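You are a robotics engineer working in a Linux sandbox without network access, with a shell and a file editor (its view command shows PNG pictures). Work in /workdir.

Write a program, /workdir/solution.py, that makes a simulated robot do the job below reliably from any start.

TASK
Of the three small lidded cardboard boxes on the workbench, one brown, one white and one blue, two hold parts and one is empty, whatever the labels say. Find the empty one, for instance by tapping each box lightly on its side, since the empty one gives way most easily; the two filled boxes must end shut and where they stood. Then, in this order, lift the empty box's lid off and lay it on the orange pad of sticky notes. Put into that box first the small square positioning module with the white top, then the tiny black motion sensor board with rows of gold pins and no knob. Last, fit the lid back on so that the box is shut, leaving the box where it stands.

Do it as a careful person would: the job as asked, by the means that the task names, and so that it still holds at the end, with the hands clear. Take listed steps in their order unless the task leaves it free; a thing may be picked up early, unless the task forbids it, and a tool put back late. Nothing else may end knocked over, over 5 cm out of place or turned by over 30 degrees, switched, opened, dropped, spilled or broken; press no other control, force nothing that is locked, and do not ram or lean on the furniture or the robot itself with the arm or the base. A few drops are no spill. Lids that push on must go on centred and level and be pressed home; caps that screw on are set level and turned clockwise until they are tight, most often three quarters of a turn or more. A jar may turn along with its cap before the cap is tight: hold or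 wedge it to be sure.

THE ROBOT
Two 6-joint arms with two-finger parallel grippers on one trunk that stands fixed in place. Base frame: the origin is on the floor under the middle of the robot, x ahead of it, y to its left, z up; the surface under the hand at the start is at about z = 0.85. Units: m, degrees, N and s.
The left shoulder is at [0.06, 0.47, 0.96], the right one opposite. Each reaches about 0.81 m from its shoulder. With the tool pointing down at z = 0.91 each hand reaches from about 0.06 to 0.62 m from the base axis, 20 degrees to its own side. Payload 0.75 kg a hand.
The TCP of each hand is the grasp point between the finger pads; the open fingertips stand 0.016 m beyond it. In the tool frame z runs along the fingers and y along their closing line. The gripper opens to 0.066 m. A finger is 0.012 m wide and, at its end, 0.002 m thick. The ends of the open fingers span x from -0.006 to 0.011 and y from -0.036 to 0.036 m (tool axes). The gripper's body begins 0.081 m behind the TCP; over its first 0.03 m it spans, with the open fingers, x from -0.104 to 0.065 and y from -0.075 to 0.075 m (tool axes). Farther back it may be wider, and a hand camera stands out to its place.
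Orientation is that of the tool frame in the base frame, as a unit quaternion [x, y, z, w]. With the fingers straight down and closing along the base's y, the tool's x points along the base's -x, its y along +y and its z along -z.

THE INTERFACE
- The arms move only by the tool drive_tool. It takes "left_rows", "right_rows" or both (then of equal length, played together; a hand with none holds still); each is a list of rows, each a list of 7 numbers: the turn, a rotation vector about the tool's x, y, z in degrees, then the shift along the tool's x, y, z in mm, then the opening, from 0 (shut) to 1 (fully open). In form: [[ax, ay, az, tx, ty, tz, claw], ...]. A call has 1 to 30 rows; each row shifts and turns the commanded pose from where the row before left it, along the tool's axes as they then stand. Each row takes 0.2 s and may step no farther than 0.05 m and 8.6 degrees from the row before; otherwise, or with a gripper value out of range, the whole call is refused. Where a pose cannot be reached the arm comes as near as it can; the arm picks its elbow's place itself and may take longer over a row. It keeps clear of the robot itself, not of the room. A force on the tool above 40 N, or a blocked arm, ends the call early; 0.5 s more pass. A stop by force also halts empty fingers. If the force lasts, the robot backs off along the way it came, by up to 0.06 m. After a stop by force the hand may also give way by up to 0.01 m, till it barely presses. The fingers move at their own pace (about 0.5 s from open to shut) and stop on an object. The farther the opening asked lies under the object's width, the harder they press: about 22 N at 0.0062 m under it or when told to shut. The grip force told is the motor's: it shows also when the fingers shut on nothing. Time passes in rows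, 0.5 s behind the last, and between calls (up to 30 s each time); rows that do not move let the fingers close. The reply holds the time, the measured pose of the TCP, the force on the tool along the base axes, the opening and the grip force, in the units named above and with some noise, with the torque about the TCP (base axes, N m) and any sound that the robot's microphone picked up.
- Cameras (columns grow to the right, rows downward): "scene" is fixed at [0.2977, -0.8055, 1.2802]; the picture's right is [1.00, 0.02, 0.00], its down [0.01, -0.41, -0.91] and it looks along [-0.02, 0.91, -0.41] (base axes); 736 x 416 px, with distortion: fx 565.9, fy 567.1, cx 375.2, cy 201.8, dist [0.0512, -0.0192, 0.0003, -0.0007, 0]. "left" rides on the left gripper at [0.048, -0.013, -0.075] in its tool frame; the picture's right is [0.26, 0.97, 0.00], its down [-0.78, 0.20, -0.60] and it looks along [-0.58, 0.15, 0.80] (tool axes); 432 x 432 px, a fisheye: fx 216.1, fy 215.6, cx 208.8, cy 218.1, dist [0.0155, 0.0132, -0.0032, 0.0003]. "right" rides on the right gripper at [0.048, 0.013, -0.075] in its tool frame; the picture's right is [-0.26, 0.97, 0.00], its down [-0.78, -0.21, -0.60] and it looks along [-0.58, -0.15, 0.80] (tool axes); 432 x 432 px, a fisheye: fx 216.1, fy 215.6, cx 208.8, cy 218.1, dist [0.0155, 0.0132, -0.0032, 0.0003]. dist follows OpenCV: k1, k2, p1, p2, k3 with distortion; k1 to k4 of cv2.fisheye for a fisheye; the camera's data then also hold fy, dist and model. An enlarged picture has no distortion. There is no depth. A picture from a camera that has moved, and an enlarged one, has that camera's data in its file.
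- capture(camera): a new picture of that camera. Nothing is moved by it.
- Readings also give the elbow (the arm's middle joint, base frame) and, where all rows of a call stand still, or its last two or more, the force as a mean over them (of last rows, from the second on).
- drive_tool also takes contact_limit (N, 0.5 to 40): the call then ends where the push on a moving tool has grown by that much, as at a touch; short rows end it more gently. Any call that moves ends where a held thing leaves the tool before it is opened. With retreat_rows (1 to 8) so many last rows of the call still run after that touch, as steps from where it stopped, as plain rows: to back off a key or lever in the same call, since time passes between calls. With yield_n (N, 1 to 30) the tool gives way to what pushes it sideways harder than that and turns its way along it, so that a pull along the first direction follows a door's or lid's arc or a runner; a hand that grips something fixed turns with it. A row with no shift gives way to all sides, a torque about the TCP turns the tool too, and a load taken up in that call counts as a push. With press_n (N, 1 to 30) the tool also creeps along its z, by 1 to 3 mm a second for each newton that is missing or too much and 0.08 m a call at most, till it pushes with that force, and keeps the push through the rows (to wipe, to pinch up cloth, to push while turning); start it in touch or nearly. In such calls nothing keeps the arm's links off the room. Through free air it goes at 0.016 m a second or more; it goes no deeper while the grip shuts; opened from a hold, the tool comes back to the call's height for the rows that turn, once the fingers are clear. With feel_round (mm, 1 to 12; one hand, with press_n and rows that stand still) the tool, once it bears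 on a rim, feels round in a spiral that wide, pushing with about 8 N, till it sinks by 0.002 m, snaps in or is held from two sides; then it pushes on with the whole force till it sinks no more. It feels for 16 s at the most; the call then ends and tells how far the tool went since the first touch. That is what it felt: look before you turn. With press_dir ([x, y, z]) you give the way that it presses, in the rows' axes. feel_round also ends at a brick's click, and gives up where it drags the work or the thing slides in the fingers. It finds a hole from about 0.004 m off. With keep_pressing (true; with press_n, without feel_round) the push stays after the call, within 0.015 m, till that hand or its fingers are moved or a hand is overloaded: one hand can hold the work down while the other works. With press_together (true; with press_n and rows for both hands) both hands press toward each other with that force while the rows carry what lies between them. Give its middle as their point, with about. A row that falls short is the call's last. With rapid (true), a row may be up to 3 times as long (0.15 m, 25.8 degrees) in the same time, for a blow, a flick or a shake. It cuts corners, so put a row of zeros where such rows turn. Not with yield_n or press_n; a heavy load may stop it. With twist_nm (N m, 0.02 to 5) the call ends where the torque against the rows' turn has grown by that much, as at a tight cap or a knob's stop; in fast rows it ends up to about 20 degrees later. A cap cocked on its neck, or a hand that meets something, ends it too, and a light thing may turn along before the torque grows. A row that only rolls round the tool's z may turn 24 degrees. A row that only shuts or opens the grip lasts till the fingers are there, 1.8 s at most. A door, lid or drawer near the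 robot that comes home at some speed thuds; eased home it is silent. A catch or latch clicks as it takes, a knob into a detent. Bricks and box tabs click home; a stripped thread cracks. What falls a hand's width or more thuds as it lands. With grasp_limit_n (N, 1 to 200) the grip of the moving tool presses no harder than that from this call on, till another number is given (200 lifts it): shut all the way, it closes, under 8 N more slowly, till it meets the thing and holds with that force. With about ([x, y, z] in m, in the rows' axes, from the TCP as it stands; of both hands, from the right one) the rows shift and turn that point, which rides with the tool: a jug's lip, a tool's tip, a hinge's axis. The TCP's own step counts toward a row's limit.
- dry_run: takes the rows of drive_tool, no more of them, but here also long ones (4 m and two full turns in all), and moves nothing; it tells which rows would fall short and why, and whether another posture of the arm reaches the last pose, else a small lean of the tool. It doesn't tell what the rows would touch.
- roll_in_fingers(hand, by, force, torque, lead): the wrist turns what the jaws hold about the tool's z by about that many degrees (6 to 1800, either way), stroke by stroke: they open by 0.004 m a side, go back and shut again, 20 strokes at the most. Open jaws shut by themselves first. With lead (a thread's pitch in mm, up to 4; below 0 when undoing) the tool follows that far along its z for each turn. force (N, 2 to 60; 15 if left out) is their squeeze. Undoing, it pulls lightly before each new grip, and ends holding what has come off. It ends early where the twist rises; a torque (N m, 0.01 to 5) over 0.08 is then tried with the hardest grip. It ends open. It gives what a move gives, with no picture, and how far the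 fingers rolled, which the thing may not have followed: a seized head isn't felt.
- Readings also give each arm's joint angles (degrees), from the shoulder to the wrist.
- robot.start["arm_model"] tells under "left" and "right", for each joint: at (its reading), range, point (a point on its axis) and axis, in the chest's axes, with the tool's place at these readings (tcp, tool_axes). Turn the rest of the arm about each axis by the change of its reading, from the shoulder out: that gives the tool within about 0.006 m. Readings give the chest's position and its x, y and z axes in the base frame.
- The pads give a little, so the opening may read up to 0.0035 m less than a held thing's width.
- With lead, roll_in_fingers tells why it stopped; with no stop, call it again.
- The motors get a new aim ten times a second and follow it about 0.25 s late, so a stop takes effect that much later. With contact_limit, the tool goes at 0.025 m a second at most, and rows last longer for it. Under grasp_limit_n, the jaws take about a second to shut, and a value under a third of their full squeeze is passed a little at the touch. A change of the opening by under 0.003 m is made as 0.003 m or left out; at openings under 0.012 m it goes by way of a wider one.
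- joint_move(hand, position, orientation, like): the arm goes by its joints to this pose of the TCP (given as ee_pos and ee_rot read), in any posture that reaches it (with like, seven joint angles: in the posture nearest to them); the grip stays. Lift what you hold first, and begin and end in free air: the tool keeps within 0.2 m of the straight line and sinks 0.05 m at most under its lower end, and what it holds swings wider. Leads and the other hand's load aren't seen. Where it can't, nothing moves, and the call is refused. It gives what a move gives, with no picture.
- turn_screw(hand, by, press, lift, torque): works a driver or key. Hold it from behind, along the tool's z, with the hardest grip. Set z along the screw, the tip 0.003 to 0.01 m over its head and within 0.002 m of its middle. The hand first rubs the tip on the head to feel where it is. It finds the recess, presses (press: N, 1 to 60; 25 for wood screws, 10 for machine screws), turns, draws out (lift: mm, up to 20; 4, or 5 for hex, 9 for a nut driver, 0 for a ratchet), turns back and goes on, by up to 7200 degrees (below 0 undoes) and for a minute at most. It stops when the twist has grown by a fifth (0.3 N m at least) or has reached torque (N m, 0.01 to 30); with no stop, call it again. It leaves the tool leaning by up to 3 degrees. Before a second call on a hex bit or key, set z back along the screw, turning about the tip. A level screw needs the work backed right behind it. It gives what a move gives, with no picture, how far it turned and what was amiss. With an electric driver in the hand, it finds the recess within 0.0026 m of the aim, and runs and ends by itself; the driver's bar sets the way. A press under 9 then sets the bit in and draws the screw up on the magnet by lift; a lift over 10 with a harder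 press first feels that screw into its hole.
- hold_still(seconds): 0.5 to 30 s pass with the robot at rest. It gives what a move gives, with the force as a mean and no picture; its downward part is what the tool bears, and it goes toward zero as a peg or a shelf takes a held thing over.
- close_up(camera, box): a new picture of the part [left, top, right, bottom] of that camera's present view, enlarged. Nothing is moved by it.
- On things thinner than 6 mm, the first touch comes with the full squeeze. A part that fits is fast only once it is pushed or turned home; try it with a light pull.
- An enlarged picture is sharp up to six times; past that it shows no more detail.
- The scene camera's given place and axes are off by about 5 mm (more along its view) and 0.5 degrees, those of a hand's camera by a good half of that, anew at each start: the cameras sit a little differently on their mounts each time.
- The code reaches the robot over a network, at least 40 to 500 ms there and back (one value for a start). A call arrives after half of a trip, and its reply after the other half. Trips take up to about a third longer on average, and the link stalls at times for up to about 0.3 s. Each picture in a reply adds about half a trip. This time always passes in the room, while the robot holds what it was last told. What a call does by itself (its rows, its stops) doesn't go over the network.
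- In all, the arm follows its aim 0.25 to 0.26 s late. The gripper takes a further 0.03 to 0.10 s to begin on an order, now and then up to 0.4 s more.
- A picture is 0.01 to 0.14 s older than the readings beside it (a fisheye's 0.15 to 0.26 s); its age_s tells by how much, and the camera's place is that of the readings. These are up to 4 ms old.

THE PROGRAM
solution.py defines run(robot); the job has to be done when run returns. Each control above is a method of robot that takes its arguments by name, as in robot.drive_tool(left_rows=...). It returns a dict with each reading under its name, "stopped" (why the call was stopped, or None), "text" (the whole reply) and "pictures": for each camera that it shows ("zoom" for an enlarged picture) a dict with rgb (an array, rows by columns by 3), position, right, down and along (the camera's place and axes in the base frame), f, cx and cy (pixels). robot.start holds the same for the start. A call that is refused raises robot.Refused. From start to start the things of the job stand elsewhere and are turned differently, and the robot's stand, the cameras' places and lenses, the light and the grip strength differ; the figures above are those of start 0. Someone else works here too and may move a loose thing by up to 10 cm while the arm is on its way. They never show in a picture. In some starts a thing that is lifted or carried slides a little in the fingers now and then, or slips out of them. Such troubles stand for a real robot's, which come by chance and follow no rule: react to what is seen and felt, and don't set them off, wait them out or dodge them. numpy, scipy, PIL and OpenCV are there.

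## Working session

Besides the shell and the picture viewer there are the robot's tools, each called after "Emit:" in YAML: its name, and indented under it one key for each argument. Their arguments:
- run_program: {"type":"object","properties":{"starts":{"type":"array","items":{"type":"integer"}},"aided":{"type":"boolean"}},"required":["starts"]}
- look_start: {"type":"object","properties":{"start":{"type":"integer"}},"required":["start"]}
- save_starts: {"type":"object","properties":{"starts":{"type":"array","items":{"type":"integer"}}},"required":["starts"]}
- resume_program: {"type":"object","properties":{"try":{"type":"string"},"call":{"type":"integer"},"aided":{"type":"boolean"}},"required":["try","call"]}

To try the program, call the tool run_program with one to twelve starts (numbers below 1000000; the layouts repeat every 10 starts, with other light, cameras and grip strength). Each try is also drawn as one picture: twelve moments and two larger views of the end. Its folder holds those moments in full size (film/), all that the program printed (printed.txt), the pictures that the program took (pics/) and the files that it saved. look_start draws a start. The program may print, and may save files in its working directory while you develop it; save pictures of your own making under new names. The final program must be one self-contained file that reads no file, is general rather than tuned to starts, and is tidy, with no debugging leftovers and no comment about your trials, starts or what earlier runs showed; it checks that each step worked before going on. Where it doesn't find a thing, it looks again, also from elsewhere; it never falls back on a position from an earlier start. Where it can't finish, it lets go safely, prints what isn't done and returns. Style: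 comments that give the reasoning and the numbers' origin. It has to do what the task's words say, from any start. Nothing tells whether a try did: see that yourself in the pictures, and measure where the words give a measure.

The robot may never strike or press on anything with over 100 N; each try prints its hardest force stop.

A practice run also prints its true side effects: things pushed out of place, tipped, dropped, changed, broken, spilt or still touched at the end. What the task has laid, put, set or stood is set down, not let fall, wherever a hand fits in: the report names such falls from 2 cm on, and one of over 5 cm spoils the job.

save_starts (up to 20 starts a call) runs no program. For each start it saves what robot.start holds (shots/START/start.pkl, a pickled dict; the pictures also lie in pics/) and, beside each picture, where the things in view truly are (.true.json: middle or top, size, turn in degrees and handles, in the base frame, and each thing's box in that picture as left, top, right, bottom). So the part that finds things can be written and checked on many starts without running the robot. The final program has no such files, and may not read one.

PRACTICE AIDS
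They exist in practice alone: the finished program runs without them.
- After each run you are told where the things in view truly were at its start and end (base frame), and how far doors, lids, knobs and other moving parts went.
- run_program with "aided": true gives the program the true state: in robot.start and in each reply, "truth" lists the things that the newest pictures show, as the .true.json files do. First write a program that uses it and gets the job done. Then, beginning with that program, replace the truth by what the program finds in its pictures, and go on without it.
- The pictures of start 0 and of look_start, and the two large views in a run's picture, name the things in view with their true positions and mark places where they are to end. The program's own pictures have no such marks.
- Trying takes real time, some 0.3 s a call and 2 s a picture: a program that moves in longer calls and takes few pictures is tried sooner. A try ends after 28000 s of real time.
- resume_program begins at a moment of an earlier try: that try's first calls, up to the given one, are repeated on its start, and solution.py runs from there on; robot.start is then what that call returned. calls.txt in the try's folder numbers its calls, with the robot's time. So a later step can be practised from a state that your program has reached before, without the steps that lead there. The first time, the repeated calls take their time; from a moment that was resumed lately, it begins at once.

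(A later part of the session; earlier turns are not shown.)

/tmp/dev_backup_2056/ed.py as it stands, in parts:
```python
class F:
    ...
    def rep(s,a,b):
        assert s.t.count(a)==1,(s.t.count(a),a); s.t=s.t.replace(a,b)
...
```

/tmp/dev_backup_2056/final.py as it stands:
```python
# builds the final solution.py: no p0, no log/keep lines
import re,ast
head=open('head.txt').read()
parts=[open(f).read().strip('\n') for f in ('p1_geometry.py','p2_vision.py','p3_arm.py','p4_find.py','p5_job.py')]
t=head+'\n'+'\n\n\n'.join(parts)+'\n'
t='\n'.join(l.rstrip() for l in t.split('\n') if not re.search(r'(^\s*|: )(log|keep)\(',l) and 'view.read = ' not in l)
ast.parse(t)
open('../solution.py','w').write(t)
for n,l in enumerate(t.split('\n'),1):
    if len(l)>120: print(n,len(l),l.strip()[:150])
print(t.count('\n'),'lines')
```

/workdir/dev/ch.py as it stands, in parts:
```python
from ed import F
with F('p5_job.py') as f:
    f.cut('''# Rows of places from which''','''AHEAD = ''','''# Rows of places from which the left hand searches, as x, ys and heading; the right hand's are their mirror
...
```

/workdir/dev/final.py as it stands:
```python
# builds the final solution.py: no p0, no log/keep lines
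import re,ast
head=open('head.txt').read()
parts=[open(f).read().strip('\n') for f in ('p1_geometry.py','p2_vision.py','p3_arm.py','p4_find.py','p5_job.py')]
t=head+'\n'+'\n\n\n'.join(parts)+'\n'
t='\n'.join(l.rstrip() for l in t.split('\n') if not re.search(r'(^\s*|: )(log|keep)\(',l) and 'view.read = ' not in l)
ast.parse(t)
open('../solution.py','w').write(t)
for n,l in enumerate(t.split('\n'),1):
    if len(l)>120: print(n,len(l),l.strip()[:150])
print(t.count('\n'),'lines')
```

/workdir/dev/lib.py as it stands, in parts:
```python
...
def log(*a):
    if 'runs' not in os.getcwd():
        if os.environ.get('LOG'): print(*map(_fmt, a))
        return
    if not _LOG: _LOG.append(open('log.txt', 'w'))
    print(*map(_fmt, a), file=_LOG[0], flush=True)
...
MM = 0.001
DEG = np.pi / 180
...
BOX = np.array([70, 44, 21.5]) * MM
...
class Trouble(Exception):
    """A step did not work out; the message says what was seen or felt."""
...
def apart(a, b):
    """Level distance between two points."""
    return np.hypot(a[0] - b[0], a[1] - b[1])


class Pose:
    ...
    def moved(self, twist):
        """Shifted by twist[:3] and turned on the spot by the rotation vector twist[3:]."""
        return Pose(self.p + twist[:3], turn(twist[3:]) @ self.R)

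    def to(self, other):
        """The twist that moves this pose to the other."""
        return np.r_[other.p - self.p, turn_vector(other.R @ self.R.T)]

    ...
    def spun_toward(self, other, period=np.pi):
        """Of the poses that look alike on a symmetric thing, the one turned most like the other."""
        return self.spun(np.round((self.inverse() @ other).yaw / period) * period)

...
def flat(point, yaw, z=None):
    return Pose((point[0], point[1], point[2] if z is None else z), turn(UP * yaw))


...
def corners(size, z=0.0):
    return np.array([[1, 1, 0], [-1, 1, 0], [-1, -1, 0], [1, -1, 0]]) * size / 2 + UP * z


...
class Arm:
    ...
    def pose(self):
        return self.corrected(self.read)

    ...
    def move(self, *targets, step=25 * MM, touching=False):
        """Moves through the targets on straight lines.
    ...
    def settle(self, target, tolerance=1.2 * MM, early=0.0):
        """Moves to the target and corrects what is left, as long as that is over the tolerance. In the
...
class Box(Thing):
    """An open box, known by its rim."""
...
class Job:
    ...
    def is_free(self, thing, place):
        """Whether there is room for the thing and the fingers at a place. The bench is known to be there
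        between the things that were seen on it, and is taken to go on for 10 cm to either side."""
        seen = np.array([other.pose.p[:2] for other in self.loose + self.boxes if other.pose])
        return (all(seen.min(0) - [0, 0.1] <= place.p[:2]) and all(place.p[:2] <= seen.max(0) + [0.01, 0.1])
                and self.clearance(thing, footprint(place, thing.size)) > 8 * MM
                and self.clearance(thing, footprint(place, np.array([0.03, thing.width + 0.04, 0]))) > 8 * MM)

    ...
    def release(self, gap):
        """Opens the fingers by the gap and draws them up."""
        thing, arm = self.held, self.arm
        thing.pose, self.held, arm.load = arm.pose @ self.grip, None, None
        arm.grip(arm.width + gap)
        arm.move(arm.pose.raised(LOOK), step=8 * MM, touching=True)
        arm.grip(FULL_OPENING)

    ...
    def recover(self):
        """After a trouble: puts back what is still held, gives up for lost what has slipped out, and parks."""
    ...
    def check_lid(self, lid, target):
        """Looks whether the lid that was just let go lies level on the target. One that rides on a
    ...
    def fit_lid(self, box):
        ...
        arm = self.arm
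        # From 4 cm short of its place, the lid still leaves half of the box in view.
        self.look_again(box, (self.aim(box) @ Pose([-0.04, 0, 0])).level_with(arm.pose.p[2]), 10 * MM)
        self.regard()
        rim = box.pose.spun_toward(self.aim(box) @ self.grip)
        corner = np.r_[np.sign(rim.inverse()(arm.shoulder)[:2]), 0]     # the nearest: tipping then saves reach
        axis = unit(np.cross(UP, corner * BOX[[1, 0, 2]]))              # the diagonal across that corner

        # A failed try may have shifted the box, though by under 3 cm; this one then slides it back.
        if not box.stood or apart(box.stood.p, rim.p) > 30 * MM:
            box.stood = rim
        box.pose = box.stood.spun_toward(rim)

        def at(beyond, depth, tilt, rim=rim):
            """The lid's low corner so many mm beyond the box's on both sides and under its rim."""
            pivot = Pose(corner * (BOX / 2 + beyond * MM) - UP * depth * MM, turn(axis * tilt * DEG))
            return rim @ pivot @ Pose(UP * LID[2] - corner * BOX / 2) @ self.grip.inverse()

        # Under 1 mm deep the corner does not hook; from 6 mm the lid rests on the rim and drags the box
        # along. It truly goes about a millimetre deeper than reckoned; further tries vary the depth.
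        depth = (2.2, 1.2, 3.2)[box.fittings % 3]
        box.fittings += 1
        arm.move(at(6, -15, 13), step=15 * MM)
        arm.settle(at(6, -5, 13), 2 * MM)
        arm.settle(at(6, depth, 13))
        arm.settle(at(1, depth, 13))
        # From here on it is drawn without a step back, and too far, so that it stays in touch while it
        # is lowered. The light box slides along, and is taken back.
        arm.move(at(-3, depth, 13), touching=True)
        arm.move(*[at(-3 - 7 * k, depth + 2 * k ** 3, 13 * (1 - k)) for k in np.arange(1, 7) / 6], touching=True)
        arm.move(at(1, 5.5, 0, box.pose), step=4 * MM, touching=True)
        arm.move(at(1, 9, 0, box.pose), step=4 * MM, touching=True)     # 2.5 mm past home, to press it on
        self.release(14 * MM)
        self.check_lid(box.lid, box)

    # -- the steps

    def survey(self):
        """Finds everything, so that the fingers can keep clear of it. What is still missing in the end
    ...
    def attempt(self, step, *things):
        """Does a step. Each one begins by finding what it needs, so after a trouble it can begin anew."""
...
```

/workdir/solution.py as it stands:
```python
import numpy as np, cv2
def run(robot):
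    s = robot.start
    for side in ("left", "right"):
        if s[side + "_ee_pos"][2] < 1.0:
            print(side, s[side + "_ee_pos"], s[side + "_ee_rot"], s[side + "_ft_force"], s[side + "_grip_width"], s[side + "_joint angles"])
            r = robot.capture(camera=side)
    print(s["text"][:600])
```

```bash
cd /workdir/dev && cat p4_find.py; cat build.sh; cat ed.py; cat e_flip.py
```

```text
# ---------------------------------------------------------------- the things

def colours(view, pose, outer, inner=(0, 0)):
    """The colours seen on a face, within one centred rectangle and outside another (in mm)."""
    plan = Plan(view, pose, np.array(outer) * MM / 2, 0.5 * MM)
    return plan.rgb[plan.shown & (abs(plan.local) >= np.array(inner) * MM / 2).any(-1)] + 1


def detail(plan):
    """Where a plan at half a millimetre a pixel shows edges sharper than those of shadows."""
    tone = np.log(cv2.GaussianBlur(plan.rgb, (0, 0), 1) + 20)
    return plan.shown & (np.linalg.norm(np.gradient(tone, axis=(0, 1)), axis=0).max(2) > 0.1)


def under(view, height):
    """The middle of the patch of bench that a wide view is searched in."""
    return flat(view.pose.p + 0.05 * view.pose.R[:, 2], 0, height).p


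class Thing:
    """Something of the job, and where it was last seen."""

    period = np.pi      # it looks the same when turned by this much
    headings = 0, np.pi     # of a hand that takes it
    enough = 0.82       # the share of its edges that has to be found; a chance fit finds three sides at most

    def __init__(self, name, rest=None):
        self.name = name
        self.rest = rest        # the height of its top, while it is known to lie level there
        self.pose, self.lost = None, True
        self.upset = False      # whether something went wrong with it, so that it may lie any way up

    def place(self, pose):
        self.pose, self.lost = pose.spun_toward(self.pose or pose, self.period), False

    def guesses(self, view):
        """Points in a wide view that are worth a closer look. Clutter scores up to 0.8, the thing more."""
        heights = [self.rest] if self.rest else BENCH + self.size[2] + np.array([0, 8, 16]) * MM
        found = [entry for height in heights
                 for entry in find_rectangles(view, under(view, height), 0.2, self.size, 2 * MM, count=4)]
        log("  guesses", self.name, [round(score, 2) for score, _ in found])
        return [pose.p for score, pose in sorted(found, key=lambda entry: -entry[0]) if score > 0.65]

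    def stances(self):
        """How much higher than expected it may lie, and at what slope. A search forgives about 4 mm."""
        return [(lift * MM, (0, 0, 0)) for lift in (0, -4, 4)]

    def starts(self, view, expected, radius):
        """Poses to fit from. Edges lie as little as a card's thickness apart and may be taken for
        each other, so what the search finds is also tried that far to each side."""
        yield expected
        for lift, slope in self.stances():
            point = onto_height(view.pose.p, expected.p, expected.p[2] + lift)
            found = find_rectangles(view, point, radius, self.face, self.face[1] / 50, slope)[0][1]
            yield from (found @ Pose(CARD * way) for way in np.r_[[0 * UP], OUTWARD])

    def see(self, view, expected, radius, held=False):
        """Its pose, if a close view shows it within the radius of where it is expected. In the fingers
        a poorer fit will do, since nothing else can be there."""
        best, best_merit = None, 0
        for start in self.starts(view, expected, radius):
            pose, quality = self.fit(view, start)
            log("    fit", self.name, pose, quality)
            # The readings are up to 6 degrees and a centimetre off; a thing at rest cannot seem farther off.
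            likely = not self.rest or (pose.tilt < 8 * DEG and abs(pose.p[2] - self.rest) < 16 * MM)
            # Where a side is hidden, an outline of the wrong scale fits as well, at another height.
            merit = quality - 0.01 * min(10, abs(pose.p[2] - expected.p[2]) / MM)
            if quality > self.enough - 0.15 * held and merit > best_merit and likely and self.confirm(view, pose):
                best, best_merit = pose, merit
                if quality > 0.96:
                    break
        return best

    def confirm(self, view, pose):
        return True


class Pad(Thing):
    size, face, period, lid_rise, enough = PAD, PAD, np.pi / 2, LID[2], 0.88

    def fit(self, view, start):
        return fit_outline([view], block_outline(PAD), start)

    def confirm(self, view, pose):
        """Whether the face is plain and not bluish. No more can be asked of its orange: with its sheen, a
        cold camera leaves red hardly over blue."""
        red, _, blue = np.median(colours(view, pose, (70, 70)), 0)
        return red > 0.9 * blue and detail(Plan(view, pose, 35 * MM, 0.5 * MM)).mean() < 0.01


class Box(Thing):
    """An open box, known by its rim."""

    size, face, lid_rise = BOX, BOX - 2 * CARD, CARD
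    enough = 0.72       # seen at a slant by a soft lens, the two edges of one side's rim merge

    def __init__(self, colour):
        super().__init__(colour + " box", BENCH + BOX[2])
        self.lid = Lid(colour, self)
        self.empty = None       # not known until it has been opened
        self.stood, self.fittings = None, 0     # where it was before its lid was first tried on, and how often that was
        self.filling, self.taken_end = np.array([0.0, 1.0]), 0      # as last told by contents()

    def fit(self, view, start):
        # It stands level; that is leant on, since a rim with a hidden end hardly tells its tilt.
        return fit_outline([view], block_outline(BOX, self.face), start, (10 * MM, 1.5 * DEG, 6 * DEG), 2 * MM)

    def lookout(self, arm, pose):
        """Where a hand that is turned like this pose has the box midway between its fingers and the
        picture's edge."""
        pose = Pose(self.pose.p, pose.R).level_with(CARRY + 5 * MM)
        for _ in range(3):      # the lean changes what is in view, and that the place and so the lean
            leaning = arm.leaning(pose)
            eye = (leaning @ arm.camera).p
            # The picture ends 20 degrees ahead of the tool's z; a held part juts 12 mm out of the fingers.
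            limits = eye + leaning.R @ [np.tan(20 * DEG), 0, 1], leaning(np.array([12, 0, 2]) * MM)
            pose.p += self.pose.p - np.mean([onto_height(eye, point, self.pose.p[2]) for point in limits], 0)
        return arm.leaning(pose)

    def contents(self, view):
        """The shares of the floor that show sharp detail, which bare card does not have, and that are
        very dark; and the end of the box (1 or -1) where most of the detail is."""
        plan = Plan(view, self.pose.raised(CARD - BOX[2]), BOX[:2] / 2 - 2 * CARD, 0.5 * MM)
        eye = self.pose.inverse()(view.pose.p)
        at_rim = eye[:2] + (plan.local - eye[:2]) * eye[2] / (eye[2] + BOX[2] - CARD)
        seen = plan.shown & (abs(at_rim) < BOX[:2] / 2 - 2.5 * CARD).all(-1)
        if seen.mean() < 0.5:
            raise Trouble(f"too little of the {self.name}'s floor shows")
        sharp, grey = seen & detail(plan), plan.rgb.mean(2)
        dark = seen & (grey < 0.4 * np.percentile(grey[seen], 70))
        log("  contents", self.name, seen.mean(), f"{sharp.sum() / seen.sum():.3f} {dark.sum() / seen.sum():.3f}", plan.local[sharp, 0].sum())
        return np.array([sharp.sum(), dark.sum()]) / seen.sum(), np.sign(plan.local[sharp, 0].sum())


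class Lid(Thing):
    size, face, width, squeeze, gap = LID, LID, LID[1], 6, 9 * MM       # 6 N holds it and does not dent card
    pinch, play = -6.5 * MM * UP, MM     # a box's wall that is caught with it adds 1.5 mm to the grip
    enough = 0.7        # one side of the white lid may not stand out from its box

    # Limits on the log of the card's red over blue. That is taken against the label, so the light's
    # colour drops out: blue card gives about -0.9, brown 0.6.
    TINTS = {"blue": (-np.inf, -0.3), "white": (-0.3, 0.25), "brown": (0.25, np.inf)}

    def __init__(self, colour, box):
        super().__init__(colour + " lid", SHUT_TOP)
        self.colour, self.box = colour, box

    def place(self, pose):
        super().place(pose)
        if self.rest == SHUT_TOP:
            self.box.place(self.pose.raised(-CARD))

    def stances(self):
        """A lid that slipped may lie on anything, or lean on a box by its end or by its side."""
        if self.rest or not self.lost:
            return super().stances()
        slopes = np.array([[0, 18, 0], [14, 0, 0], [28, 0, 0]]) * DEG
        return ([(lift * MM, (0, 0, 0)) for lift in (0, -8, 8, -15, 15)] +
                [(lift * MM, slope) for lift in (0, 8) for slope in slopes])

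    def fit(self, view, start):
        if self.colour != "white":
            return fit_outline([view], block_outline(LID, LABEL), start)
        return max((fit_outline([view], block_outline(LID, merged=merged), start) for merged in (False, True)),
                   key=lambda fit: fit[1])

    def confirm(self, view, pose):
        """Whether it has a plain white label with a line of print, and card of this lid's colour all round."""
        areas = ((24, 5),), ((50, 26), (99, 13)), ((69, 43), (58, 34))
        ink, paper, card = (colours(view, pose, *area) for area in areas)
        if min(len(ink), len(paper), len(card)) < 100:
            return False
        white = np.median(paper, 0)
        red, _, blue = np.log(card / white).T
        low, high = self.TINTS[self.colour]
        plain = np.percentile(paper.min(1), 20) > max(110, 0.75 * white.min())      # a label is some 200 levels bright
        printed = np.percentile(ink.mean(1), 5) < 0.8 * white.mean()
        return plain and printed and ((low < red - blue) & (red - blue < high)).mean() > 0.8

    def lookouts(self, arm, pose, target):
        """Where the hand can look at a lid's place from: so far to one side that a held lid does not
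        hide it. The camera is off centre, so that is farther on the one side."""
        return [(pose @ Pose(np.array([-42, side * arm.sign, 0]) * MM)).level_with(max(pose.p[2] + 30 * MM, CARRY))
                for side in (60, -68)]

    def spots(self, arm, grip, target):
        """The hand's poses that put it on a box or the pad, each with its cost."""
        for spin in np.arange(0, 2 * np.pi, target.period):
            yield 0, target.pose.raised(target.lid_rise).spun(spin) @ grip.inverse()


class Part(Thing):
    squeeze, gap, play = 10, 7 * MM, 7 * MM

    def guesses(self, view):
        """Points where something about 2 cm wide differs from its ground: first of all by being
        greyer than the wood; with less weight by being brighter or darker, as on a mat or a lid."""
        pitch = 1.5 * MM
        plan = Plan(view, flat(under(view, BENCH + 6 * MM), 0), 0.2, pitch)
        tone = np.log(plan.rgb + 20)
        orange, bright = tone[..., 0] - tone[..., 2], tone.mean(2)
        disc = cv2.getStructuringElement(cv2.MORPH_ELLIPSE, (23, 23))     # 35 mm: just too wide for a part
        odd = sum(weight * np.minimum(cv2.morphologyEx(image, kind, disc), 0.35) for weight, image, kind in (
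            (1, orange, cv2.MORPH_BLACKHAT), (0.3, bright, cv2.MORPH_TOPHAT), (0.3, bright, cv2.MORPH_BLACKHAT)))
        # Along every line through a blob it stands out; along an edge or a strip it does not.
        odd, reach = cv2.GaussianBlur(odd * plan.shown, (0, 0), 4 * MM / pitch), 20 * MM / pitch
        shifts = np.round([[reach * np.cos(a), reach * np.sin(a)] for a in np.arange(8) * np.pi / 8]).astype(int)
        score = odd - np.max([(np.roll(odd, s, (0, 1)) + np.roll(odd, -s, (0, 1))) / 2 for s in shifts], 0)
        score *= np.linalg.norm(plan.local, axis=2) < 0.2
        blobs = [plan.points[index] for value, index in peaks(score, 25 * MM / pitch, 5) if value > 0.04]
        if not self.upset:
            return blobs
        # One that fell rolls up to 10 cm, and hardly stands out on the mat: all that ground is gone over.
        grid = sorted(product(*[np.arange(-2, 3) * 0.04] * 2, [0]), key=np.linalg.norm)[:-4]    # without its corners
        tiles = flat(self.pose.p, 0, plan.points[0, 0, 2])(grid)
        return ([point for point in blobs if apart(point, self.pose.p) < 0.15] +
                [point for point in tiles if apart(point, view.pose.p) < 0.2 and view.shows(view.project(point))] +
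                [point for point in blobs if apart(point, self.pose.p) >= 0.15])

    def lookouts(self, arm, pose, target):
        return [pose.level_with(CARRY + 5 * MM) if target is self else target.lookout(arm, pose)]

    def spots(self, arm, grip, box):
        """The hand's poses that hold it just over the floor at a free end of the box, as near to
        that end as the fingers allow. Tilt, nearness to the middle and a tight fit add to the cost."""
        inside, wall = box.pose.inverse(), BOX / 2 - CARD
        for spin in np.arange(4) * np.pi / 2:
            upright = box.pose.raised(self.size[2] + CARD - BOX[2]).spun(spin) @ grip.inverse()
            pose = arm.leaning(upright, 25 * MM)
            body = inside((pose @ grip)(block(self.size + [8 * MM, 8 * MM, 0])))      # with a berth for errors
            lift = CARD - BOX[2] + self.drop - body[:, 2].min()
            ends, backs = np.concatenate([inside(pose(finger(self.width + RELEASE, side, 0.05))).reshape(2, 4, 3)
                                          for side in (-1, 1)], 1) + UP * lift
            all_in = np.r_[body, ends, ends - (backs - ends) * ends[:, 2:] / (backs - ends)[:, 2:]]     # up to the rim
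            low, high = all_in.min(0), all_in.max(0)
            room = wall[1] - (high[1] - low[1]) / 2
            for end in {-1, 1} - {box.taken_end}:
                along = end * (wall[0] - 1.5 * MM) - (high if end > 0 else low)[0]
                shift = np.array([along, -(low[1] + high[1]) / 2, lift])
                outward = end * (body[:, 0].mean() + along)
                cost = np.linalg.norm(upright.to(pose)[3:]) / DEG - outward / MM + 10 * max(0, 2.5 - room / MM)
                if room > 0:
                    yield cost, Pose(pose.p + box.pose.R @ shift, pose.R)


class Module(Part):
    """A white square with a dark rim, on a slightly larger board."""

    size, face, width, period, drop = MODULE, MODULE_TOP, MODULE[1], np.pi / 2, 1.5 * MM
    pinch, headings = -5.2 * MM * UP, np.arange(4) * np.pi / 2

    def fit(self, view, start):
        """If it has fallen on its face, it shows the oblong shield on its back."""
        faces = [MODULE_TOP] + self.upset * [MODULE_SHIELD, MODULE_SHIELD[[1, 0, 2]]]
        return max((self.fit_face(view, start, face) for face in faces), key=lambda fit: fit[1])

    def fit_face(self, view, start, face):
        """Only edges from white to dark count, not the others a millimetre away. Tilt counts against
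        the fit, since with it either face passes for the other, at a false height."""
        pose, quality = fit_outline([view], block_outline(face), start, (20 * MM, 3 * DEG, 3 * DEG), 1.2 * MM)
        edges = np.array([sides(face + wider * MM) for wider in (-0.8, 1)])
        uv = view.project(pose(np.linspace(edges[:, :, 0], edges[:, :, 1], 12)[1:-1]).swapaxes(0, 1))
        (inside, outside), shown = view.sample(uv).mean(-1), view.shows(uv).all(0)
        right = (inside > 0.7 * np.median(inside)) & (outside < 0.85 * inside) & shown
        quality = min(quality, 0.08 + right.sum() / max(shown.sum(), 10))
        return flat(pose.p, pose.yaw), quality - 0.01 * max(0, pose.tilt / DEG - 5)

    def confirm(self, view, pose):
        top, rim = colours(view, pose, (13, 13), (9, 9)), colours(view, pose, (19, 19), (18.2, 18.2))
        if min(len(top), len(rim)) >= 20: log("    module rim", np.median(rim) / np.percentile(top.mean(1), 5))
        return min(len(top), len(rim)) >= 20 and np.median(rim) < 0.65 * np.percentile(top.mean(1), 5)


class SensorBack(Thing):
    """The bare back of the sensor's board, with the pins standing up from a black strip near its +x end."""

    face, enough = SENSOR_BOARD, 0.62       # on the mat, a side may not stand out
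    STRIP = Pose([7.5 * MM, 0, 0])

    def shade(self, view, pose):
        """How bright the strip's place is against the board; the pins hide up to half of it."""
        strip, board = colours(view, pose @ self.STRIP, (2, 9)), colours(view, pose, (9, 12))
        return np.percentile(strip.mean(1), 35) / np.median(board) if min(len(strip), len(board)) >= 20 else 1.0

    def fit(self, view, start):
        pose, quality = fit_outline([view], block_outline(self.face), start, (20 * MM, 3 * DEG, 3 * DEG), 1.2 * MM)
        ways = [flat(pose.p, pose.yaw + spin) for spin in (0, np.pi)]
        return min(ways, key=lambda way: self.shade(view, way)), quality

    def confirm(self, view, pose):
        """Whether it has the strip, and beyond the pins' reach is plain and grey. Warm light makes it up to
        25 levels redder than blue. Where it gleams it is up to 175 levels bright; white things are over 220."""
        bare = Plan(view, pose @ Pose([-4 * MM, 0, 0]), 5.5 * MM, 0.5 * MM)
        red, green, blue = np.median(bare.rgb, (0, 1))
        log("    back", self.shade(view, pose), detail(bare).mean(), red - blue, green - (red + blue) / 2, np.median(bare.rgb))
        return (self.shade(view, pose) < 0.6 and detail(bare).mean() < 0.02 and green < 195
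                and -25 < red - blue < 38 and abs(green - (red + blue) / 2) < 10)


class Sensor(Part):
    """A black board with a row of pins on its back, known by the pattern of gold on its face."""

    size, period, drop, enough = SENSOR, 2 * np.pi, 3 * MM, 0.75
    play = 12 * MM      # held by its pins, it reads 10 mm narrower than its board
    SLOPES = np.array([[0, -33, 0], [67, 0, 0], [-67, 0, 0]]) * DEG     # propped on its pins; on either long edge

    # Width, pinch and headings for each way it may lie. On edge it is taken by the board's ends, with
    # the camera before its face; face down by the 8 mm row of pins, since the board is too flat on the bench.
    GRASPS = {"face up": (SENSOR[1], np.array([0.5, 0, -8.5]) * MM, (0, np.pi)),
              "on edge": (SENSOR_BOARD[0], np.array([0.5, 0, -8.5]) * MM, (0,)),
              "face down": (SENSOR[1], SensorBack.STRIP.p - 6.5 * MM * UP, (0, np.pi))}

    # The middles and sizes of the gold pads in mm: five along either side, and four patches.
    PADS = [(side * x, -side * 7.7, 2.1, 2.5) for side in (-1, 1) for x in (8.4, 5.9, 3.35, 0.8, -7.4)]
    PADS += [(7.8, -3.3, 3.3, 2.8), (9.5, 3.55, 1.7, 2.7), (-4.4, 3.05, 2.8, 1.7), (2.4, -2.9, 3.0, 1.2)]

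    def __init__(self, name):
        super().__init__(name)
        x, y = np.meshgrid(np.arange(-100, 101) / 10, np.arange(-80, 81) / 10)
        pads = sum((abs(x - a) < length / 2) & (abs(y - b) < width / 2) for a, b, length, width in self.PADS)
        self.pattern = cv2.GaussianBlur(pads.astype(np.float32), (0, 0), 5)[::5, ::5]
        self.points = np.dstack([x, y, 0 * x])[::5, ::5].reshape(-1, 3) * MM
        self.lie = "face up"
        self.width, self.pinch, self.headings = self.GRASPS[self.lie]

    def see(self, view, expected, radius, held=False):
        """Also notes the way it lies, which in the fingers cannot change."""
        for lie, pose in self.lies(view, expected, radius, held):
            if lie == self.lie or not held:
                self.lie = lie
                self.width, self.pinch, self.headings = self.GRASPS[lie]
                return pose
        return None

    def lies(self, view, expected, radius, held):
        """The ways in which its board can be seen to lie, each with the pose of the block round it."""
        board = super().see(view, expected.raised(-6 * MM), radius, held)
        if board and abs(board.R[2, 1]) < 0.5:
            yield "face up", flat(board.p, board.yaw) @ Pose(np.array([2.4, 0, 6]) * MM)
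        elif board:
            yield "on edge", flat(board.p, np.arctan2(*board.R[1::-1, 2])) @ Pose(np.array([-2, 0, 5]) * MM)
        level = max(expected.p[2] - 10 * MM, BENCH + 3 * MM)
        board = self.upset and SensorBack(self.name).see(view, expected.level_with(level), radius)
        if board:
            yield "face down", board.raised(10 * MM)

    def starts(self, view, expected, radius):
        """Correlates the pattern with the picture's green less blue, which only gold has much of."""
        found, sight = [], unit(expected.p - view.pose.p)
        for slope, yaw in product(self.SLOPES[:3 if self.upset else 1], np.arange(0, 360, 8) * DEG):
            axes = turn(UP * yaw) @ turn(slope)
            if -sight @ axes[:, 2] > 0.25:      # its face shows
                cast = axes - np.outer(sight / sight[2], axes[2])       # along the line of sight onto a level plane
                half = radius / np.linalg.norm(cast[:, :2], axis=0) + np.array([13, 11]) * MM
                plan = Plan(view, Pose(expected.p, cast), half, 0.5 * MM)
                gold = cv2.GaussianBlur(plan.rgb[..., 1] - plan.rgb[..., 2], (0, 0), 1)
                _, score, _, (column, row) = cv2.minMaxLoc(cv2.matchTemplate(gold, self.pattern, cv2.TM_CCOEFF_NORMED))
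                middle = plan.points[row + len(self.pattern) // 2, column + len(self.pattern.T) // 2]
                found.append((score, Pose(middle, axes)))
        return [pose for _, pose in sorted(found, key=lambda entry: -entry[0])[:6 if self.upset else 3]]

    def fit(self, view, start):
        gold = cv2.GaussianBlur(view.rgb[..., 1] - view.rgb[..., 2], (0, 0), 0.4 * MM / view.pixel_size(start.p))
        wanted = unit(self.pattern.ravel() - self.pattern.mean())

        def misfit(twist):
            u, v = view.project(start.moved(twist)(self.points)).T
            seen = map_coordinates(gold, [v, u], output=float, order=1, mode="nearest")
            return np.r_[unit(seen - seen.mean() + 1e-6) - wanted, 0.3 * twist[3:5]]

        result = least_squares(misfit, np.zeros(6), x_scale=np.repeat([MM, 3 * DEG], 3), max_nfev=30)
        return start.moved(result.x), 1 - result.cost      # the correlation, as both are unit vectors
cd /workdir/dev; cat p[0-9]_*.py > lib.py; cp lib.py ../solution.py
class F:
    def __init__(s,n): s.n='/workdir/dev/'+n; s.t=open(s.n).read()
    def __enter__(s): return s
    def __exit__(s,*e):
        if e[0] is None: open(s.n,'w').write(s.t)
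    def rep(s,a,b):
        assert s.t.count(a)==1,(s.t.count(a),a); s.t=s.t.replace(a,b)
    def cut(s,a,b,new):
        assert s.t.count(a)==1,(s.t.count(a),a); i=s.t.index(a); j=s.t.index(b,i+len(a)) if b else len(s.t); s.t=s.t[:i]+new+s.t[j:]

RNG = np.random.default_rng(int(os.getcwd().split('start')[-1]) + 1000 * int(os.getcwd().split('/')[-1][:3]))
S = dict(budget=0)
_take = Job.take
def take(job, part, *targets):
    _take(job, part, *targets)
    arm = job.arm
    if part not in job.parts: return
    print("took", part.name[:6], round(part.width / MM), round(part.pinch[0] / MM), round(arm.width / MM, 1))
    if not S['budget']: return
    S['budget'] -= 1
    here = arm.pose
    shifts = RNG.uniform(-1, 1, (200, 3)) * [.05, .08, 0]
    p = next((here.p + s for s in shifts if job.is_free(part, flat(here.p + s, 0, BENCH + .01))), here.p)
    for _ in range(50):
        a = RNG.uniform(0, 2 * np.pi)
        pose = Pose(np.r_[p[:2], BENCH + RNG.uniform(.045, .055)], here.R).moved(np.r_[0, 0, 0, np.array([np.cos(a), np.sin(a), 0]) * RNG.uniform(25, 50) * DEG])
        if arm.reaches(pose, spare=.01) and pose.tilt < 52 * DEG and pose.R[2, 0] > -.1: break
    else: pose = here
    arm.move(here.level_with(CARRY + .02), pose.level_with(CARRY + .02), pose)
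    arm.grip(arm.width + 10 * MM)
    log("DROP", part.name, arm.pose)
    arm.move(arm.pose.raised(.02))
    raise Trouble("test drop")
Job.take = take
_attempt = Job.attempt
def attempt(job, step, *things):
    if step.__name__ == 'put_in': S['budget'] = 2 if things[0] is job.parts[0] else 3
    return _attempt(job, step, *things)
Job.attempt = attempt
```

```bash
cd /workdir/dev && cp p4_find.py p4_find.057 && cp p5_job.py p5_job.057 && python3 - <<'E'
from ed import F
with F('p5_job.py') as f:
    f.rep('''        # A failed try may have shifted the box, though by under 3 cm; this one then slides it back.
        if not box.stood or apart(box.stood.p, rim.p) > 30 * MM:
            box.stood = rim
        box.pose = box.stood.spun_toward(rim)
''','''        # A failed try may have shifted the box. This one then slides it back, but by less than half
        # its width, so that a lid that has not caught still stays on top.
        box.stood = box.stood or rim
        box.pose = rim.moved(rim.to(box.stood.spun_toward(rim)) / max(1, box.shift() / (20 * MM)))
''')
    f.rep('''        arm.move(at(6, -15, 13), step=15 * MM)
        arm.settle(at(6, -5, 13), 2 * MM)
''','''        arm.move(at(6, -28, 13), step=15 * MM)      # high over the rim, as a long move may end 13 mm too low
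        arm.move(at(6, -15, 13), step=10 * MM)
        arm.settle(at(6, -5, 13), 2 * MM)
''')
    f.rep('''        self.release(14 * MM)
        self.check_lid(box.lid, box)
''','''        self.release(14 * MM)
        self.check_lid(box.lid, box)
        log("shift", box.shift() / MM)
        if box.shift() > 15 * MM:       # the two arms' measurements differ by up to a centimetre
            raise Trouble(f"the {box.name} is {box.shift() / MM:.0f} mm from where it stood")
''')
with F('p4_find.py') as f:
    f.rep('''    def lookout(self, arm, pose):
        """Where a hand that is turned like this pose has the box''','''    def shift(self):
        """How far the farthest of its corners is from where it stood."""
        return max(map(apart, self.pose(corners(BOX)), self.stood.spun_toward(self.pose)(corners(BOX))))

    def lookout(self, arm, pose):
        """Where a hand that is turned like this pose has the box''')
E
cat > e_back.py <<'E'

RNG = np.random.default_rng(int(os.getcwd().split('start')[-1]) + 1000 * int(os.getcwd().split('/')[-1][:3]))
def run(robot):
    job = Job(robot)
    box = job.boxes[0]
    try:
        job.attempt(job.survey)
        job.attempt(job.open_if_empty, box)
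        for _ in range(500):
            a = RNG.uniform(0, 2 * np.pi)
            s = np.array([np.cos(a), np.sin(a), 0]) * 0.05
            yaw = RNG.uniform(-25, 25) * DEG
            lost, box.lost = box.lost, True
            ok = all(job.is_free(box.lid, flat(box.pose.p + s * k, box.pose.yaw + yaw * k)) for k in (.5, 1))
            box.lost = lost
            if ok: break
        box.stood = flat(box.pose.p + s, box.pose.yaw + yaw)
        print("goal", ok, (s / MM).round(), round(yaw / DEG))
        job.attempt(job.shut, box)
        print("Done", round(box.shift() / MM), box.fittings)
    except (Trouble, robot.Refused) as trouble:
        print("Giving up", trouble)
    job.recover()
E
sh build.sh; cat lib.py e_back.py > ../solution.py; python3 -c "import ast;ast.parse(open('/workdir/solution.py').read())"
```

```text
(no output)
```

Emit:
run_program:
  starts: [200,201,203,204,207,208]

```text
start 200: the program ran to its end; ended at 454 s after 317 calls; force stops 0; side effects: none; picture: runs/064_start200/film.png
truly, at the start (base frame, m): box lid middle [0.43, -0.017, 0.869], turned -90.0 degrees; sticky notes middle [0.384, -0.257, 0.855], turned 122.0 degrees; positioning module middle [0.415, 0.071, 0.853], turned 20.0 degrees; parts box middle [0.43, -0.017, 0.861], turned -90.0 degrees; motion sensor board middle [0.426, -0.13, 0.856], turned 70.0 degrees; box lid middle [0.3, -0.017, 0.869], turned -90.0 degrees; box lid middle [0.33, 0.143, 0.869], turned -90.0 degrees; parts box middle [0.3, -0.017, 0.861], turned -90.0 degrees; parts box middle [0.33, 0.143, 0.861], turned -90.0 degrees; black lead middle [0.549, -0.033, 0.864]; servo plug middle [0.623, -0.186, 0.853], turned 0.0 degrees; encoder knob middle [0.559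, 0.019, 0.875], turned to 0.0 degrees (shut 0.0, open 360.0); red lead middle [0.553, 0.145, 0.865]; display module middle [0.563, 0.066, 0.854], turned -88.0 degrees; rotary encoder middle [0.563, 0.019, 0.859], turned -87.0 degrees; servo lead middle [0.611, -0.068, 0.856]
truly, at the end (base frame, m): box lid middle [0.396, -0.049, 0.869], turned -113.0 degrees; sticky notes middle [0.384, -0.257, 0.855], turned 122.0 degrees; positioning module middle [0.415, 0.071, 0.853], turned 20.0 degrees; parts box middle [0.396, -0.049, 0.861], turned -113.0 degrees; motion sensor board middle [0.426, -0.13, 0.856], turned 70.0 degrees; box lid middle [0.33, 0.143, 0.869], turned -90.0 degrees; parts box middle [0.33, 0.143, 0.861], turned -90.0 degrees; probe lead middle [0.592, 0.524, 0.857]; solder wire middle [0.588, -0.602, 0.876]; brass tip cleaner middle [0.61, -0.51, 0.863], turned -90.0 degrees; iron cord middle [0.601, -0.582, 0.857]; solder spool middle [0.62, -0.605, 0.888], turned to -0.0 degrees (shut 0.0, open 360.0); soldering iron middle [0.679, -0.425, 0.891], turned 0.0 degrees; solder reel stand middle [0.62, -0.605, 0.874], turned -90.0 degrees; probe lead middle [0.66, 0.495, 0.86]
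truly, parts that move: encoder knob turns from 0 (shut) to 360 (open) degrees: 0 at the start, 0 to 0 on the way, 0 at the end; servo tester switch turns from -12 (shut) to 12 (open) degrees: -12 at the start, -12 to -12 on the way, -12 at the end; solder spool turns from 0 (shut) to 360 (open) degrees: -0 at the start, -0 to -0 on the way, -0 at the end; servo tester dial turns from -90 (shut) to 90 (open) degrees: 0 at the start, 0 to 0 on the way, 0 at the end
The white box is empty.
goal True [-37. -33.   0.] -23
Trouble: the white box is 45 mm from where it stood.
Trouble: the white box is 24 mm from where it stood.
Done 3 3

start 201: the program ran to its end; ended at 458 s after 321 calls; force stops 0; side effects: none; picture: runs/064_start201/film.png
truly, at the start (base frame, m): box lid middle [0.38, 0.039, 0.869], turned -90.0 degrees; sticky notes middle [0.293, -0.118, 0.855], turned 144.0 degrees; positioning module middle [0.432, 0.132, 0.853], turned -139.0 degrees; parts box middle [0.38, 0.039, 0.861], turned -90.0 degrees; motion sensor board middle [0.378, -0.123, 0.856], turned 39.0 degrees; box lid middle [0.28, 0.199, 0.869], turned -90.0 degrees; parts box middle [0.28, 0.199, 0.861], turned -90.0 degrees; box lid middle [0.25, 0.039, 0.869], turned -90.0 degrees; parts box middle [0.25, 0.039, 0.861], turned -90.0 degrees; red lead middle [0.503, 0.095, 0.865]; black lead middle [0.499, -0.083, 0.864]; encoder knob middle [0.509, -0.031, 0.875], turned to 0.0 degrees (shut 0.0, open 360.0); rotary encoder middle [0.513, -0.031, 0.859], turned -87.0 degrees; display module middle [0.513, 0.016, 0.854], turned -88.0 degrees; protective film middle [0.513, 0.012, 0.86], turned -88.0 degrees; servo lead middle [0.561, -0.118, 0.856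]
truly, at the end (base frame, m): box lid middle [0.41, 0.058, 0.869], turned -92.0 degrees; sticky notes middle [0.293, -0.118, 0.855], turned 144.0 degrees; positioning module middle [0.432, 0.132, 0.853], turned -139.0 degrees; parts box middle [0.41, 0.058, 0.861], turned -92.0 degrees; motion sensor board middle [0.378, -0.123, 0.856], turned 39.0 degrees; box lid middle [0.28, 0.199, 0.869], turned -90.0 degrees; parts box middle [0.28, 0.199, 0.861], turned -90.0 degrees; probe lead middle [0.542, 0.474, 0.857]; brass tip cleaner middle [0.56, -0.56, 0.863], turned -90.0 degrees; solder wire middle [0.538, -0.652, 0.876]; soldering iron middle [0.629, -0.475, 0.891], turned 0.0 degrees; iron cord middle [0.551, -0.632, 0.857]; probe lead middle [0.61, 0.445, 0.86]; solder spool middle [0.57, -0.655, 0.888], turned to -0.0 degrees (shut 0.0, open 360.0); solder reel stand middle [0.57, -0.655, 0.874], turned -90.0 degrees; test probe middle [0.615, 0.315, 0.857], turned -90.0 degrees
truly, parts that move: encoder knob turns from 0 (shut) to 360 (open) degrees: 0 at the start, 0 to 0 on the way, 0 at the end; solder spool turns from 0 (shut) to 360 (open) degrees: -0 at the start, -0 to -0 on the way, -0 at the end; plus contact spring slides from 0 (shut) to 2 (open) mm: -0 at the start, -0 to -0 on the way, -0 at the end; servo tester switch turns from -12 (shut) to 12 (open) degrees: -12 at the start, -12 to -12 on the way, -12 at the end; servo tester dial turns from -90 (shut) to 90 (open) degrees: 0 at the start, 0 to 0 on the way, 0 at the end; meter dial turns from -60 (shut) to 60 (open) degrees: -60 at the start, -60 to -60 on the way, -60 at the end
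The white box is empty.
goal True [41. 29.  0.] -2
Trouble: the white box is 34 mm from where it stood.
Done 11 2

start 203: the program ran to its end; ended at 679 s after 455 calls; force stops 0; side effects: parts box was pushed out of place; picture: runs/064_start203/film.png
truly, at the start (base frame, m): box lid middle [0.38, 0.044, 0.869], turned -90.0 degrees; sticky notes middle [0.256, -0.132, 0.855], turned -22.0 degrees; positioning module middle [0.328, 0.102, 0.853], turned 42.0 degrees; parts box middle [0.38, 0.044, 0.861], turned -90.0 degrees; motion sensor board middle [0.392, -0.116, 0.856], turned -65.0 degrees; box lid middle [0.25, 0.044, 0.869], turned -90.0 degrees; box lid middle [0.28, 0.204, 0.869], turned -90.0 degrees; parts box middle [0.25, 0.044, 0.861], turned -90.0 degrees; parts box middle [0.28, 0.204, 0.861], turned -90.0 degrees; black lead middle [0.499, -0.083, 0.864]; encoder knob middle [0.509, -0.031, 0.875], turned to 0.0 degrees (shut 0.0, open 360.0); rotary encoder middle [0.513, -0.031, 0.859], turned -87.0 degrees; red lead middle [0.503, 0.095, 0.865]; charger board middle [0.516, -0.01, 0.854], turned -89.0 degrees; protective film middle [0.513, 0.012, 0.86], turned -88.0 degrees; display module middle [0.513, 0.016, 0.854], turned -88.0 degrees
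truly, at the end (base frame, m): box lid middle [0.33, 0.022, 0.869], turned -81.0 degrees; sticky notes middle [0.255, -0.136, 0.855], turned -23.0 degrees; positioning module middle [0.328, 0.102, 0.853], turned 42.0 degrees; parts box middle [0.33, 0.022, 0.861], turned -81.0 degrees; motion sensor board middle [0.392, -0.116, 0.856], turned -65.0 degrees; box lid middle [0.28, 0.204, 0.869], turned -90.0 degrees; parts box middle [0.28, 0.204, 0.861], turned -90.0 degrees; probe lead middle [0.542, 0.474, 0.857]; brass tip cleaner middle [0.56, -0.56, 0.863], turned -90.0 degrees; solder wire middle [0.538, -0.652, 0.876]; soldering iron middle [0.629, -0.475, 0.891], turned 0.0 degrees; iron cord middle [0.552, -0.632, 0.857]; probe lead middle [0.61, 0.445, 0.86]; solder spool middle [0.57, -0.655, 0.888], turned to -0.0 degrees (shut 0.0, open 360.0); solder reel stand middle [0.57, -0.655, 0.874], turned -90.0 degrees; header board middle [0.63, -0.345, 0.858], turned -90.0 degrees
truly, parts that move: encoder knob turns from 0 (shut) to 360 (open) degrees: 0 at the start, 0 to 0 on the way, 0 at the end; solder spool turns from 0 (shut) to 360 (open) degrees: -0 at the start, -0 to -0 on the way, -0 at the end
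The white box is empty.
goal True [-49.  -9.   0.] 10
Trouble: the white lid does not sit right on the white box.
Trouble: the white lid does not sit right on the white box.
Trouble: the white box is 37 mm from where it stood.
Trouble: the white box is 18 mm from where it stood.
Done 1 5

start 204: the program ran to its end; ended at 433 s after 294 calls; force stops 0; side effects: none; picture: runs/064_start204/film.png
truly, at the start (base frame, m): 
truly, at the end (base frame, m): box lid middle [0.398, 0.072, 0.869], turned -71.0 degrees; sticky notes middle [0.315, -0.007, 0.855], turned -66.0 degrees; positioning module middle [0.406, 0.225, 0.853], turned 170.0 degrees; parts box middle [0.398, 0.073, 0.861], turned -71.0 degrees; motion sensor board middle [0.399, -0.03, 0.856], turned -120.0 degrees; box lid middle [0.28, 0.271, 0.869], turned -90.0 degrees; parts box middle [0.28, 0.271, 0.861], turned -90.0 degrees; probe lead middle [0.542, 0.424, 0.857]; brass tip cleaner middle [0.56, -0.61, 0.863], turned -90.0 degrees; soldering iron middle [0.629, -0.525, 0.891], turned 0.0 degrees; probe lead middle [0.61, 0.395, 0.86]; box lid middle [0.25, 0.111, 0.869], turned -90.0 degrees; parts box middle [0.25, 0.111, 0.861], turned -90.0 degrees; header board middle [0.63, -0.395, 0.858], turned -90.0 degrees; iron cord middle [0.552, -0.682, 0.857]; solder spool middle [0.57, -0.705, 0.888], turned to -0.0 degrees (shut 0.0, open 360.0)
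truly, parts that move: solder spool turns from 0 (shut) to 360 (open) degrees: -0 at the start, -0 to -0 on the way, -0 at the end
The white box is empty.
goal True [ 23. -44.   0.] 21
Trouble: the white box is 42 mm from where it stood.
Trouble: the white box is 24 mm from where it stood.
Done 7 3

start 207: the program ran to its end; ended at 686 s after 380 calls; force stops 0; side effects: none; picture: runs/064_start207/film.png
truly, at the start (base frame, m): box lid middle [0.38, 0.237, 0.869], turned -90.0 degrees; sticky notes middle [0.238, -0.037, 0.855], turned -9.0 degrees; positioning module middle [0.447, 0.289, 0.853], turned 129.0 degrees; parts box middle [0.38, 0.237, 0.861], turned -90.0 degrees; motion sensor board middle [0.431, 0.107, 0.856], turned -39.0 degrees; brass tip cleaner middle [0.56, -0.51, 0.863], turned -90.0 degrees; solder wire middle [0.538, -0.602, 0.876]; iron cord middle [0.552, -0.582, 0.857]; solder spool middle [0.57, -0.605, 0.888], turned to -0.0 degrees (shut 0.0, open 360.0); soldering iron middle [0.629, -0.425, 0.891], turned 0.0 degrees; box lid middle [0.28, 0.397, 0.869], turned -90.0 degrees; parts box middle [0.28, 0.397, 0.861], turned -90.0 degrees; solder reel stand middle [0.57, -0.605, 0.874], turned -90.0 degrees; box lid middle [0.25, 0.237, 0.869], turned -90.0 degrees; iron rest middle [0.657, -0.425, 0.876], turned -90.0 degrees; parts box middle [0.25, 0.237, 0.861], turned -90.0 degrees
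truly, at the end (base frame, m): box lid middle [0.336, 0.223, 0.869], turned -104.0 degrees; sticky notes middle [0.238, -0.037, 0.855], turned -9.0 degrees; positioning module middle [0.447, 0.289, 0.853], turned 129.0 degrees; parts box middle [0.336, 0.223, 0.861], turned -104.0 degrees; motion sensor board middle [0.431, 0.107, 0.856], turned -39.0 degrees; box lid middle [0.28, 0.397, 0.869], turned -90.0 degrees; parts box middle [0.28, 0.397, 0.861], turned -90.0 degrees; box lid middle [0.25, 0.237, 0.869], turned -90.0 degrees; parts box middle [0.25, 0.237, 0.861], turned -90.0 degrees; probe lead middle [0.542, 0.524, 0.857]; brass tip cleaner middle [0.56, -0.51, 0.863], turned -90.0 degrees; solder wire middle [0.538, -0.602, 0.876]; iron cord middle [0.552, -0.582, 0.857]; solder spool middle [0.57, -0.605, 0.888], turned to -0.0 degrees (shut 0.0, open 360.0); soldering iron middle [0.629, -0.425, 0.891], turned 0.0 degrees; solder reel stand middle [0.57, -0.605, 0.874], turned -90.0 degrees
truly, parts that move: solder spool turns from 0 (shut) to 360 (open) degrees: -0 at the start, -0 to -0 on the way, -0 at the end; servo tester switch turns from -12 (shut) to 12 (open) degrees: -12 at the start, -12 to -12 on the way, -12 at the end; servo tester dial turns from -90 (shut) to 90 (open) degrees: 0 at the start, 0 to 0 on the way, 0 at the end; encoder knob turns from 0 (shut) to 360 (open) degrees: 0 at the start, 0 to 0 on the way, 0 at the end
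The white box is empty.
goal True [-48. -14.   0.] -15
Trouble: the left arm was stopped: stopped in row 15 (left hand): the held thing left the tool; the commanded pose is now the measured one.
Trouble: the white box is 41 mm from where it stood.
Trouble: the white box is 22 mm from where it stood.
Done 2 3

start 208: the program ran to its end; ended at 603 s after 378 calls; force stops 0; side effects: parts box was pushed out of place; picture: runs/064_start208/film.png
truly, at the start (base frame, m): 
truly, at the end (base frame, m): box lid middle [0.338, 0.226, 0.869], turned -94.0 degrees; sticky notes middle [0.293, 0.091, 0.855], turned -40.0 degrees; positioning module middle [0.418, 0.274, 0.853], turned 63.0 degrees; parts box middle [0.338, 0.227, 0.861], turned -94.0 degrees; motion sensor board middle [0.416, 0.07, 0.856], turned -55.0 degrees; box lid middle [0.28, 0.355, 0.869], turned -90.0 degrees; parts box middle [0.28, 0.355, 0.861], turned -90.0 degrees; box lid middle [0.25, 0.195, 0.869], turned -90.0 degrees; parts box middle [0.25, 0.195, 0.861], turned -90.0 degrees; probe lead middle [0.542, 0.474, 0.857]; brass tip cleaner middle [0.56, -0.56, 0.863], turned -90.0 degrees; solder wire middle [0.538, -0.652, 0.876]; soldering iron middle [0.629, -0.475, 0.891], turned 0.0 degrees; iron cord middle [0.551, -0.632, 0.857]; probe lead middle [0.61, 0.445, 0.86]; solder spool middle [0.57, -0.655, 0.888], turned to -0.0 degrees (shut 0.0, open 360.0)
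truly, parts that move: solder spool turns from 0 (shut) to 360 (open) degrees: -0 at the start, -0 to -0 on the way, -0 at the end; encoder knob turns from 0 (shut) to 360 (open) degrees: 0 at the start, 0 to 0 on the way, 0 at the end; servo tester switch turns from -12 (shut) to 12 (open) degrees: -12 at the start, -12 to -12 on the way, -12 at the end; servo tester dial turns from -90 (shut) to 90 (open) degrees: 0 at the start, 0 to 0 on the way, 0 at the end
The white box is empty.
goal True [-39.  32.   0.] -5
Trouble: the white box is 33 mm from where it stood.
Trouble: the white box is 15 mm from where it stood.
Trouble: the white lid does not sit right on the white box.
Done 1 4
```

```bash
cd /workdir/dev && python3 final.py && cp ../solution.py final_065.py && diff final_057.py final_065.py; awk 'length>120' ../solution.py | wc -l; grep -n "log(\|keep(" ../solution.py
```

```text
1484 lines
709a710,713
>     def shift(self):
>         """How far the farthest of its corners is from where it stood."""
>         return max(map(apart, self.pose(corners(BOX)), self.stood.spun_toward(self.pose)(corners(BOX))))
> 
1349,1352c1353,1356
<         # A failed try may have shifted the box, though by under 3 cm; this one then slides it back.
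<         if not box.stood or apart(box.stood.p, rim.p) > 30 * MM:
<             box.stood = rim
<         box.pose = box.stood.spun_toward(rim)
---
>         # A failed try may have shifted the box. This one then slides it back, but by less than half
>         # its width, so that a lid that has not caught still stays on top.
>         box.stood = box.stood or rim
>         box.pose = rim.moved(rim.to(box.stood.spun_toward(rim)) / max(1, box.shift() / (20 * MM)))
1363c1367,1368
<         arm.move(at(6, -15, 13), step=15 * MM)
---
>         arm.move(at(6, -28, 13), step=15 * MM)      # high over the rim, as a long move may end 13 mm too low
>         arm.move(at(6, -15, 13), step=10 * MM)
1374a1380,1381
>         if box.shift() > 15 * MM:       # the two arms' measurements differ by up to a centimetre
>             raise Trouble(f"the {box.name} is {box.shift() / MM:.0f} mm from where it stood")
0
570:            grey = np.log(cv2.GaussianBlur(view.rgb.mean(2), (0, 0), 2) + 20)
615:    tone = np.log(cv2.GaussianBlur(plan.rgb, (0, 0), 1) + 20)
779:        red, _, blue = np.log(card / white).T
805:        tone = np.log(plan.rgb + 20)
```

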